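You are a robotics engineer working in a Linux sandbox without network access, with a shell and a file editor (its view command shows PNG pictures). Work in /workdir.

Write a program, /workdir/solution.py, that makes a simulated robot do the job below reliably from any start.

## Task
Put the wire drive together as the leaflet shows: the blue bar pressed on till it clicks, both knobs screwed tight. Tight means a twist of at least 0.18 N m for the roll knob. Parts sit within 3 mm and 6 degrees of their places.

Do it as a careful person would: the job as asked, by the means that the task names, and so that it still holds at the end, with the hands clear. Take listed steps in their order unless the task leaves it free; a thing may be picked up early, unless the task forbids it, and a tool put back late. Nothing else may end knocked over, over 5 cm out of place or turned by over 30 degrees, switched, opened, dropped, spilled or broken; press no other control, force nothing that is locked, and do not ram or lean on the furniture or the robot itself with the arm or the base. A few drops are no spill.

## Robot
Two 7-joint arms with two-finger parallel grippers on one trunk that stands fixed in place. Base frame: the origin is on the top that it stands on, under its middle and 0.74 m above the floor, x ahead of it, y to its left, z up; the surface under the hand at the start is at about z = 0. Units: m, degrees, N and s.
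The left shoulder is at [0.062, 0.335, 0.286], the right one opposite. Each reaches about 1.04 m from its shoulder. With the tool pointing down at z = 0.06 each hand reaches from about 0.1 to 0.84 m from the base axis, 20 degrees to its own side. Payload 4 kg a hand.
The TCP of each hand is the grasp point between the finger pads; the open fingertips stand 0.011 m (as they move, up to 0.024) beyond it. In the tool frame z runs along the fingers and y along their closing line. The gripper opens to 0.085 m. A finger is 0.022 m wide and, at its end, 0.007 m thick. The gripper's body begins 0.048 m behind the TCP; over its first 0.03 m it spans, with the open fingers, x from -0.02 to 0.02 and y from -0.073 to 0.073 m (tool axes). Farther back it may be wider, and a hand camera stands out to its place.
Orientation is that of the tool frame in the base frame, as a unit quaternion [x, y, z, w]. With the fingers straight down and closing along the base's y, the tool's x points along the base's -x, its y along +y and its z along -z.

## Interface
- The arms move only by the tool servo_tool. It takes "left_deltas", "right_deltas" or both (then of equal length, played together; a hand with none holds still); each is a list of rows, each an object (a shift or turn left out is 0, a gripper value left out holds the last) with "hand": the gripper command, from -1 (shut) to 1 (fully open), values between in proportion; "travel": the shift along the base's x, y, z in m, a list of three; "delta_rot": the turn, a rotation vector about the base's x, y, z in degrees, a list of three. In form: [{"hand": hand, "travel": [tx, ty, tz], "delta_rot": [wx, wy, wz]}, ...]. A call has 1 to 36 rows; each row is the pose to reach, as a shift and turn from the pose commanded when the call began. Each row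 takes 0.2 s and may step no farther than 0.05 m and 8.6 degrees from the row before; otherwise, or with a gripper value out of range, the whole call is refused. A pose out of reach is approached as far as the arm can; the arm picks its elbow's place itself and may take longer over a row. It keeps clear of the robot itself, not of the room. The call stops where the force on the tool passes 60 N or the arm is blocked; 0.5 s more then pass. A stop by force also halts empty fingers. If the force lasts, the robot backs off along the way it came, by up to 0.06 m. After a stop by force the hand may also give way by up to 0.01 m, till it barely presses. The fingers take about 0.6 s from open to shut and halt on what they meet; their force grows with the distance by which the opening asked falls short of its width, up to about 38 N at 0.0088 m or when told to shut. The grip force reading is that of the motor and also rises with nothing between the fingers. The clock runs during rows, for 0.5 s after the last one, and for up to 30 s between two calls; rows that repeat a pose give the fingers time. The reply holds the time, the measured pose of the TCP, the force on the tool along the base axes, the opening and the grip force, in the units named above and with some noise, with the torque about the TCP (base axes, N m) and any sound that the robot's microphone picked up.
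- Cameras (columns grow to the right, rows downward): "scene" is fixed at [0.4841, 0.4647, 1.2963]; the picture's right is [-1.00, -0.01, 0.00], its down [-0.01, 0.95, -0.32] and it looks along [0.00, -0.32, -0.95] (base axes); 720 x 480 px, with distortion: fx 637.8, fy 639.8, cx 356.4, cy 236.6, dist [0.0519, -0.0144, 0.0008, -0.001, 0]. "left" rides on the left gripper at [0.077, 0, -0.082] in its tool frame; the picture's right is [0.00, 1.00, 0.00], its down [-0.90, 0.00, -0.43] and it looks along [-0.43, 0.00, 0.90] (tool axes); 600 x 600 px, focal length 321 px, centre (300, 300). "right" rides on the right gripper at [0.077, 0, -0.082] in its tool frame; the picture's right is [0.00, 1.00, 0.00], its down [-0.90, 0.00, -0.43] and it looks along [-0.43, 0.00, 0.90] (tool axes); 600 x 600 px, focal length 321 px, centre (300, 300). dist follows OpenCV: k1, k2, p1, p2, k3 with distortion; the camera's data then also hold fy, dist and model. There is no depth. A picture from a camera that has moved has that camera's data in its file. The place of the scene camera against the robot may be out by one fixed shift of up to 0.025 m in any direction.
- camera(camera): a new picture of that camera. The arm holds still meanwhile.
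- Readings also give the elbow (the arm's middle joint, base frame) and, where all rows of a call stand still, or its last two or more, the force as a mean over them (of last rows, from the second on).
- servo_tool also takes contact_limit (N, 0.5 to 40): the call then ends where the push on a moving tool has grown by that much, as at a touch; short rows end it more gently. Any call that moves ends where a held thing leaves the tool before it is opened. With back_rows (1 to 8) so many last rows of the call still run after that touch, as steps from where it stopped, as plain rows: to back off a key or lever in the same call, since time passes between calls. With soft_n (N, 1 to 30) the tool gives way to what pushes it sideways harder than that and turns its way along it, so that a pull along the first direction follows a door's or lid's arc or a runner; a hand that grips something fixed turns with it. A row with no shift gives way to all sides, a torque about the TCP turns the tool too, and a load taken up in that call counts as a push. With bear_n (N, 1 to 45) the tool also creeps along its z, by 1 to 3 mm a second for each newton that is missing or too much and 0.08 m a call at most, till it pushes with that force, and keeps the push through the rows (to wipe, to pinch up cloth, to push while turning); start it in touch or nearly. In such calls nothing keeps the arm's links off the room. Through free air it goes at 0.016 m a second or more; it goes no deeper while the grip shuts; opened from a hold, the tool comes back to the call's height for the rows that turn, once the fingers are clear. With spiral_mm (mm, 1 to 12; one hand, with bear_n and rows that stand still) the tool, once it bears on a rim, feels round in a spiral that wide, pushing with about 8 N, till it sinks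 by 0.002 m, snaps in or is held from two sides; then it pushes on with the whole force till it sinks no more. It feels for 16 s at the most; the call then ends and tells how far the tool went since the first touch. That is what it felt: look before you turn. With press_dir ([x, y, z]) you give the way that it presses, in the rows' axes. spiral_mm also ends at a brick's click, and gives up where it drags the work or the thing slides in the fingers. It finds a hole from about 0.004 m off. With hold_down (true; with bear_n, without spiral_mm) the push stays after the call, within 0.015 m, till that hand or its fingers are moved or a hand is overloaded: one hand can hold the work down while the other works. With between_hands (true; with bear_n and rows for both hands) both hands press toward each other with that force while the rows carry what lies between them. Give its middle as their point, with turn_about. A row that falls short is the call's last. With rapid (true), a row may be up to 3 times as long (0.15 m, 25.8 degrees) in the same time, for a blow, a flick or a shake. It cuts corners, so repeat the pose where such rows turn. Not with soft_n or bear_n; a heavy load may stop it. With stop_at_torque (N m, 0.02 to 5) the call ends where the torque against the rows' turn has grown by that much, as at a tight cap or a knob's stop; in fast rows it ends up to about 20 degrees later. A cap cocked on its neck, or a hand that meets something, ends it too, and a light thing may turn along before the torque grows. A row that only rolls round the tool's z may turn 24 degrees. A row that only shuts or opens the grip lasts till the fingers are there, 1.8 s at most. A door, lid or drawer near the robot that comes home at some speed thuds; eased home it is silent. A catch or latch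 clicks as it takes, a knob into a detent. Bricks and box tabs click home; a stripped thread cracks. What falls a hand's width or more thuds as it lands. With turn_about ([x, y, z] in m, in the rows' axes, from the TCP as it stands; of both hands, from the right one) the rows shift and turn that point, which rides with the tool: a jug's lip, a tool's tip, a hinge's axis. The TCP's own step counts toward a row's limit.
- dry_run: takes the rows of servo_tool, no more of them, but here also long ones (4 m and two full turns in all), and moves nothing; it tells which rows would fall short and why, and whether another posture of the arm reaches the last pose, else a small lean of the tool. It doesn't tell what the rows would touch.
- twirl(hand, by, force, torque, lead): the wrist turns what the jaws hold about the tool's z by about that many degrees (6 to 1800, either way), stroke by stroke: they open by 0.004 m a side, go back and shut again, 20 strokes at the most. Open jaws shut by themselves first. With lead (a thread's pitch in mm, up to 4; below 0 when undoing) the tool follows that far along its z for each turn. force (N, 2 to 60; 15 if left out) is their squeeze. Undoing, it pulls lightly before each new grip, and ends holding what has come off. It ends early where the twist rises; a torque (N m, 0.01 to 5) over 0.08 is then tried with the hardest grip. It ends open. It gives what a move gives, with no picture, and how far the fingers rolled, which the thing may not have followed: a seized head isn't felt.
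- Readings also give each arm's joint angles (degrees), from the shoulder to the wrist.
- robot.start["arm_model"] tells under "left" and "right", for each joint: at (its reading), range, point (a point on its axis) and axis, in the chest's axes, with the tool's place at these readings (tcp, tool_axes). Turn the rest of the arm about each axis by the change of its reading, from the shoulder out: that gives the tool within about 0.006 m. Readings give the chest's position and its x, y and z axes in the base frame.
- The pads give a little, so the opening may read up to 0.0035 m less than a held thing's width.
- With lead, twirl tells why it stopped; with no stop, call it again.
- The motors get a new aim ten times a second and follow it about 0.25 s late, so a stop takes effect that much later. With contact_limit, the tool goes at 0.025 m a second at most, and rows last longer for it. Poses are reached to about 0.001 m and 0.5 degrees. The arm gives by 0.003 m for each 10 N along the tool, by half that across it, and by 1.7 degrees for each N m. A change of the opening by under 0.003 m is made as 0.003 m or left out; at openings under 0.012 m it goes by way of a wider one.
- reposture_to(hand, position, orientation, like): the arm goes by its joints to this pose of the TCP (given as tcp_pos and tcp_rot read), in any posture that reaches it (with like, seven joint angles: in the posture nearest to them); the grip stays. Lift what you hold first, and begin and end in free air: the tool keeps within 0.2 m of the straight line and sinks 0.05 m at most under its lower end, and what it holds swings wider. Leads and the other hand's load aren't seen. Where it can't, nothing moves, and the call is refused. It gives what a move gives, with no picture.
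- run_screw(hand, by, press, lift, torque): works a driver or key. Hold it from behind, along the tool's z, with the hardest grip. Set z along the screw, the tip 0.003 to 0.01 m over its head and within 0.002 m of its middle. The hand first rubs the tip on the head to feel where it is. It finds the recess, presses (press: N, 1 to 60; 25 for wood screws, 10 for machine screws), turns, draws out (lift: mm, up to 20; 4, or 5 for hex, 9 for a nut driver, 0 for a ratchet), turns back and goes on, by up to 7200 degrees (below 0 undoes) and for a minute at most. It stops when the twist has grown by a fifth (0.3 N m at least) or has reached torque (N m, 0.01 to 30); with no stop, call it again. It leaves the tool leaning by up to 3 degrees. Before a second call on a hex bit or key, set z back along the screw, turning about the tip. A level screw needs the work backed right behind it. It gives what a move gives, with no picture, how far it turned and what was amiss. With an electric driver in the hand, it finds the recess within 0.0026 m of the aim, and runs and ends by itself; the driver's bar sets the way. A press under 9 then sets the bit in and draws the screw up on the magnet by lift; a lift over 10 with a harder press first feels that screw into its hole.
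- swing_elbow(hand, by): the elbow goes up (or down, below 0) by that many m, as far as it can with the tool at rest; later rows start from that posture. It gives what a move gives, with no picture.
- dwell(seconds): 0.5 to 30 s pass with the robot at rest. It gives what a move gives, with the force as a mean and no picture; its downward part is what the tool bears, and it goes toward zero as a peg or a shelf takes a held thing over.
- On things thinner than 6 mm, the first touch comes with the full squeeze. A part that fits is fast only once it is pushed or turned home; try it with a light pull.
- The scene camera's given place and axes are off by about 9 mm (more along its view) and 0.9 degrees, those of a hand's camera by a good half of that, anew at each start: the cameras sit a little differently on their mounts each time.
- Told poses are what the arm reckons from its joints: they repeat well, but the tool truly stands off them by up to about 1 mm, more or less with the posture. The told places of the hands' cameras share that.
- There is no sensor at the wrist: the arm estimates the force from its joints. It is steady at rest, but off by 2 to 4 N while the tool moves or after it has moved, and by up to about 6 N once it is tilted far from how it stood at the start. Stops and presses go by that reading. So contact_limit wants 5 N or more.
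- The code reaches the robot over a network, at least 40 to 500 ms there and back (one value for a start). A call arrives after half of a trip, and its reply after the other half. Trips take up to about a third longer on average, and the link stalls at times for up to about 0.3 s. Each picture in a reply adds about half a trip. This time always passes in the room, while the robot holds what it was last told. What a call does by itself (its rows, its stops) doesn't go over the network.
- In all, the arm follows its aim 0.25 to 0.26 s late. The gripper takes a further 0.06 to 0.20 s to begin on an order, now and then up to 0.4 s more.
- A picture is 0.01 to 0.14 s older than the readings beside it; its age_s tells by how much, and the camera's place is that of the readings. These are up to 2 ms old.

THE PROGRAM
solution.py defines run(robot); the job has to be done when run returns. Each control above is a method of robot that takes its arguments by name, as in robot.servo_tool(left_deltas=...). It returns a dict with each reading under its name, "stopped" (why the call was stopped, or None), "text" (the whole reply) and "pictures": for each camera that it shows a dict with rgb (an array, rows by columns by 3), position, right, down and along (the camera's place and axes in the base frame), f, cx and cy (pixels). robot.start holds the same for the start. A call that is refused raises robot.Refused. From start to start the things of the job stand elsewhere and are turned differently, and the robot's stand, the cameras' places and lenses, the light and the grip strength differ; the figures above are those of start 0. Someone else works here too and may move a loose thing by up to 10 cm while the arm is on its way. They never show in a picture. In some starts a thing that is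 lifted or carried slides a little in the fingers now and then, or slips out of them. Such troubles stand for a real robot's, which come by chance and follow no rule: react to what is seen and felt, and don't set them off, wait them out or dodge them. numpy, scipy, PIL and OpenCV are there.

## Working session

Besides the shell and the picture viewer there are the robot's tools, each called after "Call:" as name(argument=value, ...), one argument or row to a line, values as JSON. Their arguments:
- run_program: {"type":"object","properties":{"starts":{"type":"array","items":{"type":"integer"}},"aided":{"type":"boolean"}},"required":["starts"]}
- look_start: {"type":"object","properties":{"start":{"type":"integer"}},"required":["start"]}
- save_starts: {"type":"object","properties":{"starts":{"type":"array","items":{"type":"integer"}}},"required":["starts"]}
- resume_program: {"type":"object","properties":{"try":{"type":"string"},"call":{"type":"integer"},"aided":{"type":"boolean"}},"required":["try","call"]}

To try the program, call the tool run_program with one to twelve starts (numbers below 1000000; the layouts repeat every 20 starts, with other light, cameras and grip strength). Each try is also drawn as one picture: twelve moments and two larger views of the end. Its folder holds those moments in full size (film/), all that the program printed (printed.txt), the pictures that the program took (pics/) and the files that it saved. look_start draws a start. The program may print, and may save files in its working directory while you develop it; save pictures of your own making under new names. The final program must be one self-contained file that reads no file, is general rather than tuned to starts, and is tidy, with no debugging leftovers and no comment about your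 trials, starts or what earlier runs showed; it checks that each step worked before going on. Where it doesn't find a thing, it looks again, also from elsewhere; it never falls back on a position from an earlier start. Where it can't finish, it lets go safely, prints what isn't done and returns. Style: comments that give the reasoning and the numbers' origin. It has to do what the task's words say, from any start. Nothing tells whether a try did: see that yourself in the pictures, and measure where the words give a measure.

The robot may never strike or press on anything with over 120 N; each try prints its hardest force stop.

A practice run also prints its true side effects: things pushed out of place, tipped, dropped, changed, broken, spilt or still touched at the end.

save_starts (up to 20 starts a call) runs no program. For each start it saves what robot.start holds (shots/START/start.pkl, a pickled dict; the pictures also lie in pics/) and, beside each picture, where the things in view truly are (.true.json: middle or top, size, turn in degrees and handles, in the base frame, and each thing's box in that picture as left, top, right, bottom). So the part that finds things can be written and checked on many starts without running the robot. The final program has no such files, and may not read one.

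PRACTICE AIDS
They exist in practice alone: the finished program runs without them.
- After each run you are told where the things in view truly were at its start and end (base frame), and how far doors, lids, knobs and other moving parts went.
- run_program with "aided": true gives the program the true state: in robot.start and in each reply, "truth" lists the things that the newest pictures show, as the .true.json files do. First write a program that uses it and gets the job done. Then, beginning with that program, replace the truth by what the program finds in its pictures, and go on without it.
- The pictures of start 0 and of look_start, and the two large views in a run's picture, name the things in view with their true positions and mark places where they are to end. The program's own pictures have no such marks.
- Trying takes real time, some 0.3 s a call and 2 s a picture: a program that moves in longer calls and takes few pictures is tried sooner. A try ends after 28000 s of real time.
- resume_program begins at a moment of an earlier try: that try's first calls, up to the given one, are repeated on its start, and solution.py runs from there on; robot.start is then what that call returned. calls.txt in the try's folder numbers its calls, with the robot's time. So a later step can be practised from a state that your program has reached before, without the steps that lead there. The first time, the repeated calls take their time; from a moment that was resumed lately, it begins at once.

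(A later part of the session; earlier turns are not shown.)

View /workdir/pics/t.png

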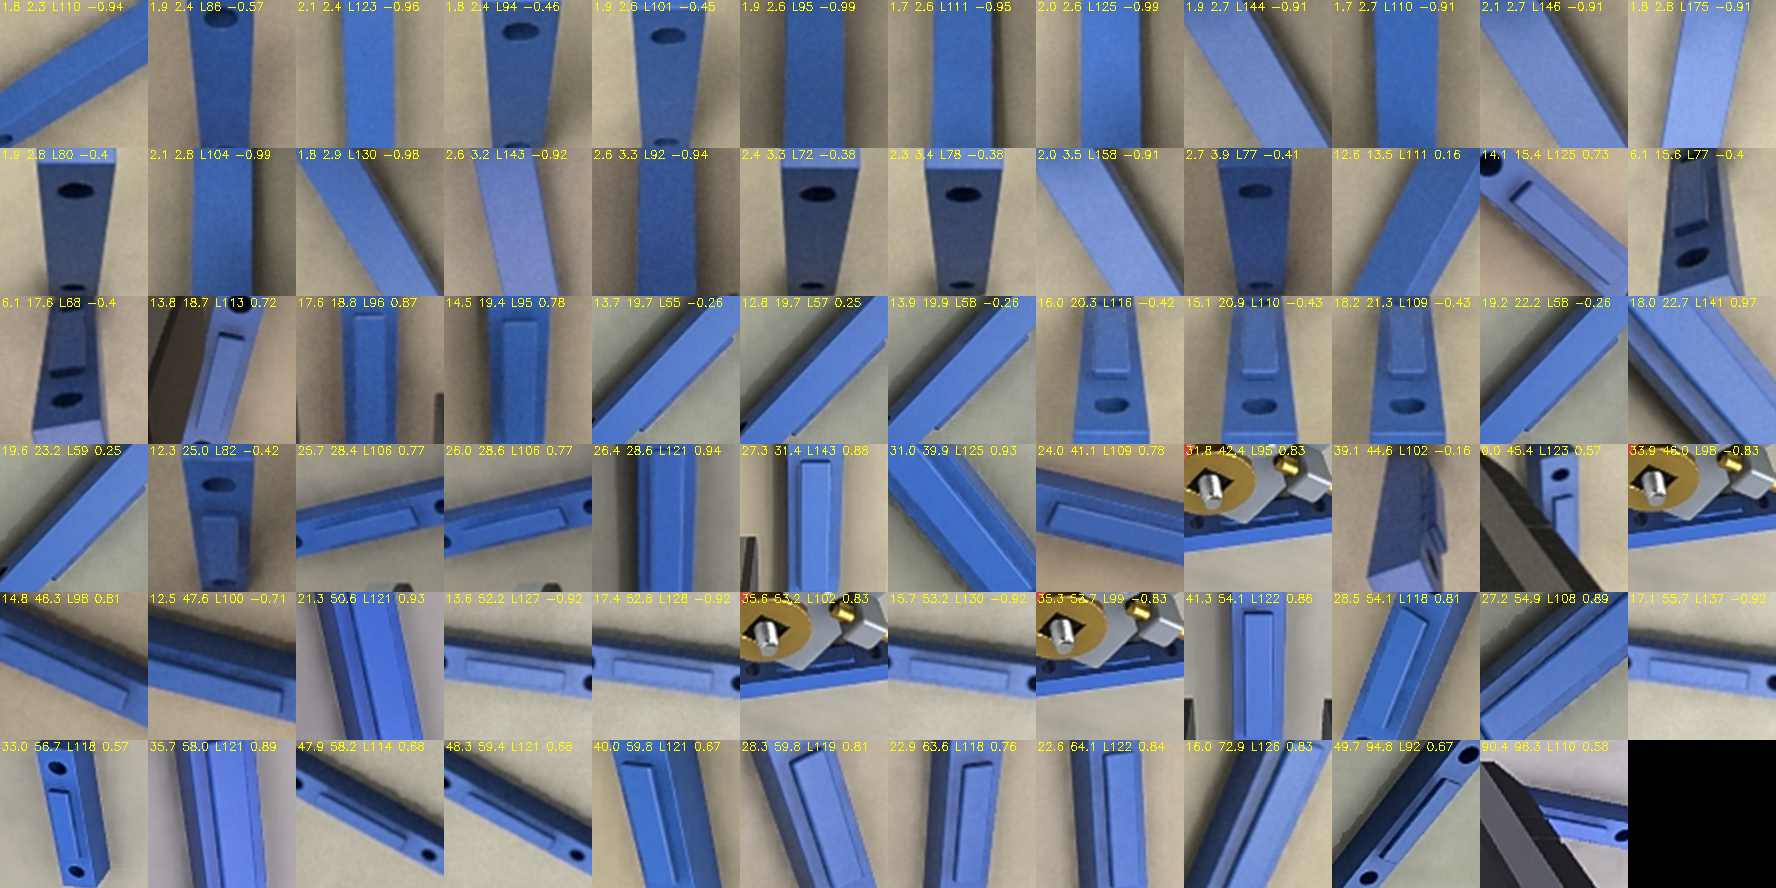

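```bash
cd /workdir; ls; wc -l src/*; cat build.sh; cat src/a_geometry.py
```

```text
build.sh
dev
pics
runs
shots
solution.py
src
start0
   385 src/a_geometry.py
   592 src/b_vision.py
   148 src/c_arm.py
   375 src/d_plan.py
   491 src/e_job.py
  1991 total
#!/bin/bash
# build.sh final | build.sh [flag=value,...]
cd /workdir
if [ "$1" = final ]; then cat src/[a-z]_*.py > solution.py
else (cat src/[a-z]_*.py; sed "s/DEVFLAGS/$1/" dev/tail.py) > solution.py; fi
python3 -c "import ast;ast.parse(open('solution.py').read())" && wc -l solution.py
"""Put the wire drive together as its leaflet shows.

Both hand cameras survey the table for the leaflet and the drive's housing. The hand on the
leaflet's open side then does the work and the other one is parked. Its camera is calibrated
on the housing, and every part is measured on the table, again in the fingers, and once more
in its place. Parts that lie too far out, too close to something, or on their side are first
stood on a free spot.

Lengths are in mm and angles in degrees; only the calls to the robot use metres. A pose is a
4 x 4 matrix. Sizes of things and of the hand were measured in hand-camera pictures.
"""
import contextlib
import functools
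import itertools
import re
from collections import Counter, namedtuple

import cv2
import numpy as np
from numpy.linalg import inv, norm
from scipy.optimize import least_squares
from scipy.spatial.transform import Rotation

UP = np.array([0.0, 0.0, 1.0])
FULLY_OPEN = 85.0  # the gripper


class Setback(Exception):
    """One attempt failed; the step may be tried again."""


class Unfinished(Exception):
    """The job cannot be finished."""


# ---------------------------------------------------------------------------- geometry

def shift(x=0.0, y=0.0, z=0.0):
    pose = np.eye(4)
    pose[:3, 3] = x, y, z
    return pose


def turn(x=0.0, y=0.0, z=0.0):
    """The turn given by a rotation vector."""
    pose = np.eye(4)
    pose[:3, :3] = Rotation.from_rotvec([x, y, z], degrees=True).as_matrix()
    return pose


def nudge(values):
    return shift(*values[:3]) @ turn(*values[3:6])


def turn_of(pose):
    return Rotation.from_matrix(pose[:3, :3]).as_rotvec(degrees=True)


def yaw_of(pose):
    return np.degrees(np.arctan2(pose[1, 0], pose[0, 0]))


def apply(pose, points):
    return points @ pose[:3, :3].T + pose[:3, 3]


def unit(vector):
    return vector / np.maximum(norm(vector, axis=-1, keepdims=True), 1e-9)


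def angle_between(a, b):
    return np.degrees(np.arctan2(norm(np.cross(a, b)), a @ b))


def apart(a, b):
    """Distance between the origins of two poses."""
    return norm(a[:3, 3] - b[:3, 3])


def circle(count):
    angles = np.linspace(0, 2 * np.pi, count, endpoint=False)
    return np.c_[np.cos(angles), np.sin(angles), np.zeros(count)]


class Solid:
    """A box, or a drum round its own z axis."""

    def __init__(self, pose, half, is_round=False):
        self.pose, self.half, self.is_round = pose, np.array(half, float), is_round

    def moved(self, pose):
        return Solid(pose @ self.pose, self.half, self.is_round)

    def grown(self, margin):
        return Solid(self.pose, self.half + margin, self.is_round)

    def local(self, points):
        return (points - self.pose[:3, 3]) @ self.pose[:3, :3]

    def distance(self, points):
        """Distance of points from the surface, negative inside."""
        local = self.local(points)
        over = np.abs(local) - self.half
        if self.is_round:
            over = np.c_[np.hypot(local[:, 0], local[:, 1]) - self.half[0], over[:, 2]]
        return norm(np.maximum(over, 0), axis=1) + np.minimum(over.max(1), 0)

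    def hides(self, points, eye):
        """Which lines of sight from the eye to the points pass through the solid."""
        start = self.local(eye)
        way = self.local(points) - start + 1e-9
        low, high = (-self.half - start) / way, (self.half - start) / way
        enter, leave = np.minimum(low, high), np.maximum(low, high)
        if self.is_round:
            square = (way[:, :2] ** 2).sum(1)
            middle = -(way[:, :2] @ start[:2]) / square
            outside = (start[:2] @ start[:2] - self.half[0] ** 2) / square
            chord = np.sqrt(np.maximum(middle ** 2 - outside, 0))
            enter[:, :2], leave[:, :2] = (middle - chord)[:, None], (middle + chord)[:, None]
        enter, leave = enter.max(1), leave.min(1)
        return (enter < leave) & (enter < 1) & (leave > 0)

    def corners(self):
        if self.is_round:
            signs = np.vstack([circle(24) + UP, circle(24) - UP])
        else:
            signs = np.array(list(itertools.product((-1, 1), repeat=3)))
        return apply(self.pose, signs * self.half)

    def skin(self, step):
        """Points on the surface, no more than about `step` apart."""
        ticks = [np.linspace(-1, 1, int(np.ceil(2 * half / step)) + 1) for half in self.half]
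        grid = np.stack(np.meshgrid(*ticks), -1).reshape(-1, 3)
        grid = grid[np.abs(grid).max(1) == 1]
        if self.is_round:
            grid[:, :2] = unit(grid[:, :2]) * np.abs(grid[:, :2]).max(1, keepdims=True)
        return apply(self.pose, grid * self.half)

    def rims(self):
        """Points along the edges, the edges' directions and the two faces' normals (own axes)."""
        if self.is_round:
            out = np.tile(circle(int(3 * self.half[0]) + 8), (2, 1))
            ends = np.repeat([UP, -UP], len(out) // 2, axis=0)
            return (out + ends) * self.half, np.cross(UP, out), out, ends
        rows = []
        for axis, one, two in itertools.product(range(3), (-1, 1), (-1, 1)):
            along, first, second = np.roll(np.eye(3), -axis, axis=0) * [[1], [one], [two]]
            for share in np.linspace(-0.8, 0.8, int(min(self.half[axis], 20)) + 1):
                rows.append([(share * along + first + second) * self.half, along, first, second])
        return np.array(rows).transpose(1, 0, 2)

    def edges(self, eye, creases):
        """Points and directions of the outline, and of the creases between two seen faces."""
        eye = self.local(eye)
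        points, along, first, second = self.rims()
        sight = unit(eye - points)
        one, two = (first * sight).sum(1), (second * sight).sum(1)
        # A face seen nearly edge-on puts its crease too close to the outline to tell apart.
        shown = (one * two < 0) | (creases & (np.minimum(one, two) > 0.2))
        points, along = points[shown], along[shown]
        if self.is_round and np.hypot(*eye[:2]) > 2 * self.half[0] and self.half[2] > 3:
            share = self.half[0] / np.hypot(*eye[:2])
            toward = unit(eye * [1, 1, 0])
            for side, level in itertools.product((-1, 1), (-0.6, 0, 0.6)):
                out = share * toward + side * np.sqrt(1 - share ** 2) * np.cross(UP, toward)
                points = np.vstack([points, (out + level * UP) * self.half])
                along = np.vstack([along, UP])
        return apply(self.pose, points), along @ self.pose[:3, :3].T

    def mouths(self):
        """Points and directions of the two rims, for a solid that stands for a hole."""
        points, along, _, _ = self.rims()
        level = along[:, 2] == 0
        return apply(self.pose, points[level]), along[level] @ self.pose[:3, :3].T


def box(x0, x1, y0, y1, z0, z1):
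    low, high = np.minimum([x0, y0, z0], [x1, y1, z1]), np.maximum([x0, y0, z0], [x1, y1, z1])
    return Solid(shift(*(low + high) / 2), (high - low) / 2)


def block(length, width, z0, z1, x=0.0, y=0.0):
    return box(x - length / 2, x + length / 2, y - width / 2, y + width / 2, z0, z1)


def drum(radius, z0, z1, x=0.0, y=0.0):
    return Solid(shift(x, y, (z0 + z1) / 2), (radius, radius, (z1 - z0) / 2), True)


def rod(radius, start, end):
    way = np.subtract(end, start)
    axis = unit(np.cross(UP, way)) * angle_between(UP, way)
    pose = shift(*np.add(start, end) / 2) @ turn(*axis)
    return Solid(pose, (radius, radius, norm(way) / 2), True)


def placed(solids, pose, margin=0.0):
    return [solid.moved(pose).grown(margin) for solid in solids]


def room_from(solids, points):
    return functools.reduce(np.minimum, (solid.distance(points) for solid in solids))


def hidden_by(solids, points, eye):
    hidden = np.zeros(len(points), bool)
    for solid in solids:
        hidden |= solid.hides(points, eye)
    return hidden


# ---------------------------------------------------------------------------- the things

class Shape:
    """Solids, the holes through them, and which of them show as edges in a picture."""

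    def __init__(self, solids, holes=(), traced=None):
        self.solids, self.holes, self.traced = solids, holes, traced

    def edges(self, eye):
        pieces = [solid.edges(eye, creases=not self.traced) for solid in self.traced or self.solids]
        pieces += [hole.mouths() for hole in self.holes]
        points, along = (np.vstack(column) for column in zip(*pieces))
        shown = ~hidden_by([solid.grown(-0.3) for solid in self.solids], points, eye)
        return points[shown], along[shown]


# The housing's frame: origin on the table under the guide's socket, x along the wire, y away
# from the motor. Its place is measured on the four black collars and the socket's mouth.
SHAFTS, PINS = [(34, 19.1), (-34, 19.1)], [(34, -15.5), (-34, -15.5)]
PIN_TOP = 80.5
COLLARS = ([drum(11.9, 58, 61, *at) for at in SHAFTS] + [drum(8.9, 58, 61, *at) for at in PINS])
HOUSING = Shape(
    [box(-76, 76, -44, 47, 48, 58), box(-64, 64, -42, 40, 0, 48), block(172, 22, 0, 5),
     rod(21, (-25, -125, 28), (-25, -40, 28)), block(25, 18.5, 58, 62.2), *COLLARS]
    + [solid for at in SHAFTS for solid in (block(12.6, 12.6, 61, 71, *at), drum(4, 71, PIN_TOP, *at))]
    + [solid for at in PINS for solid in (drum(5.6, 61, 73.5, *at), drum(3.4, 73.5, PIN_TOP, *at))]
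    + [solid for side in (-1, 1) for solid in (block(14, 14, 58, 73, 69 * side),
                                               rod(3, (52 * side, 0, 67), (85 * side, 0, 67)))],
    holes=[block(19.2, 13.1, 58, 62.2)], traced=COLLARS)

# The leaflet is an A3 board, 265 high, that leans back by 30 degrees on a foot. Its frame:
# origin in the middle of the board's lower edge, x along that edge, y to the back.
LEAFLET_LENGTH, LEAFLET_LEAN = 420, 30


def leaflet_solids(pose, length):
    """Board and foot, grown by the 8 mm to which their place is known."""
    return placed([box(-length / 2, length / 2, 0, 6, 0, 306).moved(turn(x=-LEAFLET_LEAN)),
                   box(-length / 2, length / 2, 0, 195, 0, 4)], pose, 8)


# The board's face, and the frame that is printed 8 mm inside its edge.
BOARD = Shape(placed([block(LEAFLET_LENGTH - 2 * inset, 0.1, inset, 306 - inset) for inset in (0, 8)],
                     turn(x=-LEAFLET_LEAN)))

# The robot's own post with its clamp and pole, and the feet of the arms.
STAND = [drum(52, 0, 72), box(-75, 66, -33, 33, 70, 97), drum(45, 97, 400, -55),
         drum(50, 0, 300, 60, 335), drum(50, 0, 300, 60, -335)]


# A line along which the pads can close squarely, a part's width there, and where each pad can touch it.
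Pinch = namedtuple('Pinch', 'line width faces')


class Kind(Shape):
    """A kind of part. Its frame has its origin in the middle of the part, z up.

    The solids and holes are given from its underside, and as pictures show them: chamfers
    set their edges in a little. `period` is the turn after which it looks and fits the same,
    0 if it is round. `topples` are the other ways in which it can lie. Of its `seats` on the
    housing it first meets something `entry` higher up, and drops by itself to `drop` above.
    To put it there the fingertips hold it `tips` above its underside, at one of the `offsets`
    from its middle; to right it, the pads close on a point `waist` above its underside.
    """

    def __init__(self, name, height, solids, holes, period, topples, seats, entry, drop,
                 tips, offsets, waist):
        centred = shift(z=-height / 2)
        super().__init__(placed(solids, centred), placed(holes, centred))
        self.name, self.height, self.period = name, height, period
        self.seats = [shift(x, y, z + height / 2) for x, y, z in seats]
        self.entry, self.drop = entry, drop
        self.tips, self.offsets, self.waist = tips - height / 2, offsets, waist - height / 2
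        self.is_round = solids[0].is_round
        self.is_roll = self.is_round and len(solids) == 1  # the same either way up
        self.skin = np.vstack([solid.skin(4) for solid in self.solids])
        # Points 3.5 mm under the surface, which surely show the part's colour and lie in nothing else.
        core = np.vstack([solid.grown(-3.5).skin(12) for solid in self.solids if solid.half.min() > 3.5])
        self.core = core[np.min([np.ones(len(core))] + [hole.distance(core) for hole in self.holes], 0) > 0]
        self.corners = np.vstack([solid.corners() for solid in self.solids])
        self.corners[:, 2] *= height / np.ptp(self.corners[:, 2])
        self.rests = [self.resting(pose) for pose in [np.eye(4), *topples]]
        # How it may be let go. A roll falls flat from a slant of 40 degrees; it would stay on its rim from 70.
        slants = [self.resting(turn(y=tilt)) for tilt in (20, 40, 140, 160, 180) if self.is_roll]
        self.lyings = np.array([rest @ turn(z=spin) for rest in self.rests + slants
                                for spin in range(0, 360, 10 if self.is_round and abs(rest[2, 2]) < 0.99 else 360)])
        lines = np.vstack([circle(36 if self.is_round else 4), UP, -UP])
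        skin = np.vstack([solid.skin(1) for solid in self.solids])
        self.pinches = [Pinch(line, np.ptp(self.corners @ line),
                              [skin[along > along.max() - 0.1] for along in (skin @ line, skin @ -line)])
                        for line in lines if np.ptp(self.corners @ line) < FULLY_OPEN]

    def resting(self, pose):
        """The same pose, raised or lowered till the part touches the table."""
        return shift(z=-apply(pose, self.corners)[:, 2].min()) @ pose

    def quarter_turns(self, pose):
        """How often the hand must turn the part about a level closing line to right it.

        The bar is too long to be pinched by its ends, so from its side it goes on end first.
        """
        if pose[2, 2] > 0.9 or self.is_roll and abs(pose[2, 2]) > 0.7:
            return 0
        return 2 if pose[2, 2] < -0.9 or self is BAR and abs(pose[2, 1]) > 0.9 else 1

    def settled(self, pose):
        """How the part comes to lie when it is let go on the table in this pose."""
        falls_flat = self.is_roll and pose[2, 2] < 0.99 and not self.quarter_turns(pose)
        return shift(*pose[:2, 3]) @ self.rests[0] if falls_flat else pose


ANY_FACE = [turn(x=90), turn(x=-90), turn(y=90), turn(y=-90), turn(x=180)]
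GUIDE = Kind('wire guide', 26, [block(17.7, 11.8, 0.1, 25.9)], [], 180, ANY_FACE,
             [(0, 0, 58)], entry=4.2, drop=0, tips=9, offsets=[0], waist=19)
DRIVE = Kind('drive roll', 12, [drum(18, 0.1, 11.9)], [block(13.9, 13.9, 0.1, 11.9)], 90, [turn(y=90)],
             [(*at, 61) for at in SHAFTS], entry=10, drop=0, tips=3.5, offsets=[0, -4, 4], waist=19)
PRESSURE = Kind('pressure roll', 12, [drum(15, 0.45, 11.55)], [drum(6.2, 0.45, 11.55)], 0, [turn(y=90)],
                [(*at, 61) for at in PINS], entry=12.5, drop=0, tips=3.5, offsets=[0, -5, 5], waist=19)
BAR = Kind('keeper bar', 15.5, [block(92, 15.9, 0.3, 12.7), block(43.3, 7.9, 12.7, 15.1)],
           [drum(4, 0.3, 12.7, x) for x in (-34, 34)], 180, ANY_FACE,
           [(0, -15.5, 74)], entry=6.5, drop=2.5, tips=3, offsets=[0, -22, 22], waist=19)
KNOB = Kind('roll knob', 31, [drum(11.3, 0.5, 3.3), drum(7.7, 3.3, 16.9), drum(13.5, 16.9, 30.5)], [], 0,
            [turn(y=86), turn(y=-86), turn(y=180)],
            [(*at, 73) for at in SHAFTS], entry=7.5, drop=7.5, tips=19, offsets=[0], waist=24)
KINDS = [GUIDE, DRIVE, PRESSURE, BAR, KNOB]  # the leaflet's order
BUSH = np.array([9.0, 0.0, -4.0])  # the brass bush on the guide's narrow faces, nearer its underside


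class Part:
    def __init__(self, kind, pose, trust=0.0, is_perched=False):
        self.kind, self.pose = kind, pose
        self.trust = trust  # up to 1.5 for one close picture that shows all its edges
        self.is_perched = is_perched  # on or against the housing, rather than flat on the table

    def solids(self, margin=0.0):
        return placed(self.kind.solids, self.pose, margin)

    def is_upright(self):
        return self.pose[2, 2] > 0.95

    def overlaps(self, other):
        """Whether the two lie so much in one place that they must be one thing."""
        points = apply(other.pose, other.kind.skin)
        return apart(self.pose, other.pose) < 12 or min(solid.distance(points).min() for solid in self.solids()) < -3


# ---------------------------------------------------------------------------- the hand

DOWN = turn(y=180)  # the tool pointing down, closing along y, its camera toward -x
PAD_HALF_WIDTH = 11.0
CAMERA = np.array([77.0, 0.0, -82.0])


def fingertip(opening):
    """How far the fingertips stand beyond the TCP; they swing on links 57 mm long."""
    return min(np.sqrt(57.1 ** 2 - (opening / 2 - 4.9) ** 2) - 32, 24.0)


def finger_solids(opening, tip=None):
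    """Pads, their backings, inner links, heels and outer links, in the tool's frame."""
    tip, half, solids = tip or fingertip(opening), opening / 2, []
    heel = np.array([0, half + 25.7, tip - 51])
    knee = np.array([0, 60, heel[2] - np.sqrt(47.7 ** 2 - (60 - heel[1]) ** 2)])
    for side in (-1, 1):
        solids += [box(-x, x, side * half, side * (half + thick), tip - back, tip - front)
                   for x, thick, back, front in ((PAD_HALF_WIDTH, 7.5, 38, 0), (7.5, 14.5, 46, 6.5),
                                                 (19.5, 15, 80, 39), (14, 33, 58, 44))]
        solids.append(rod(9, heel * [1, side, 1], knee * [1, side, 1]))
    return solids


# The links' cranks, the body, its front, the box on its back, the camera, and the wrist's plate.
PALM = [block(24, 134, -100, -62), drum(44, -310, -95), block(40, 80, -100, -48),
        box(-58, -30, -19, 19, -123, -82), box(40, 101, -17, 17, -140, -80), box(0, 86, -46, 46, -176, -139)]
```

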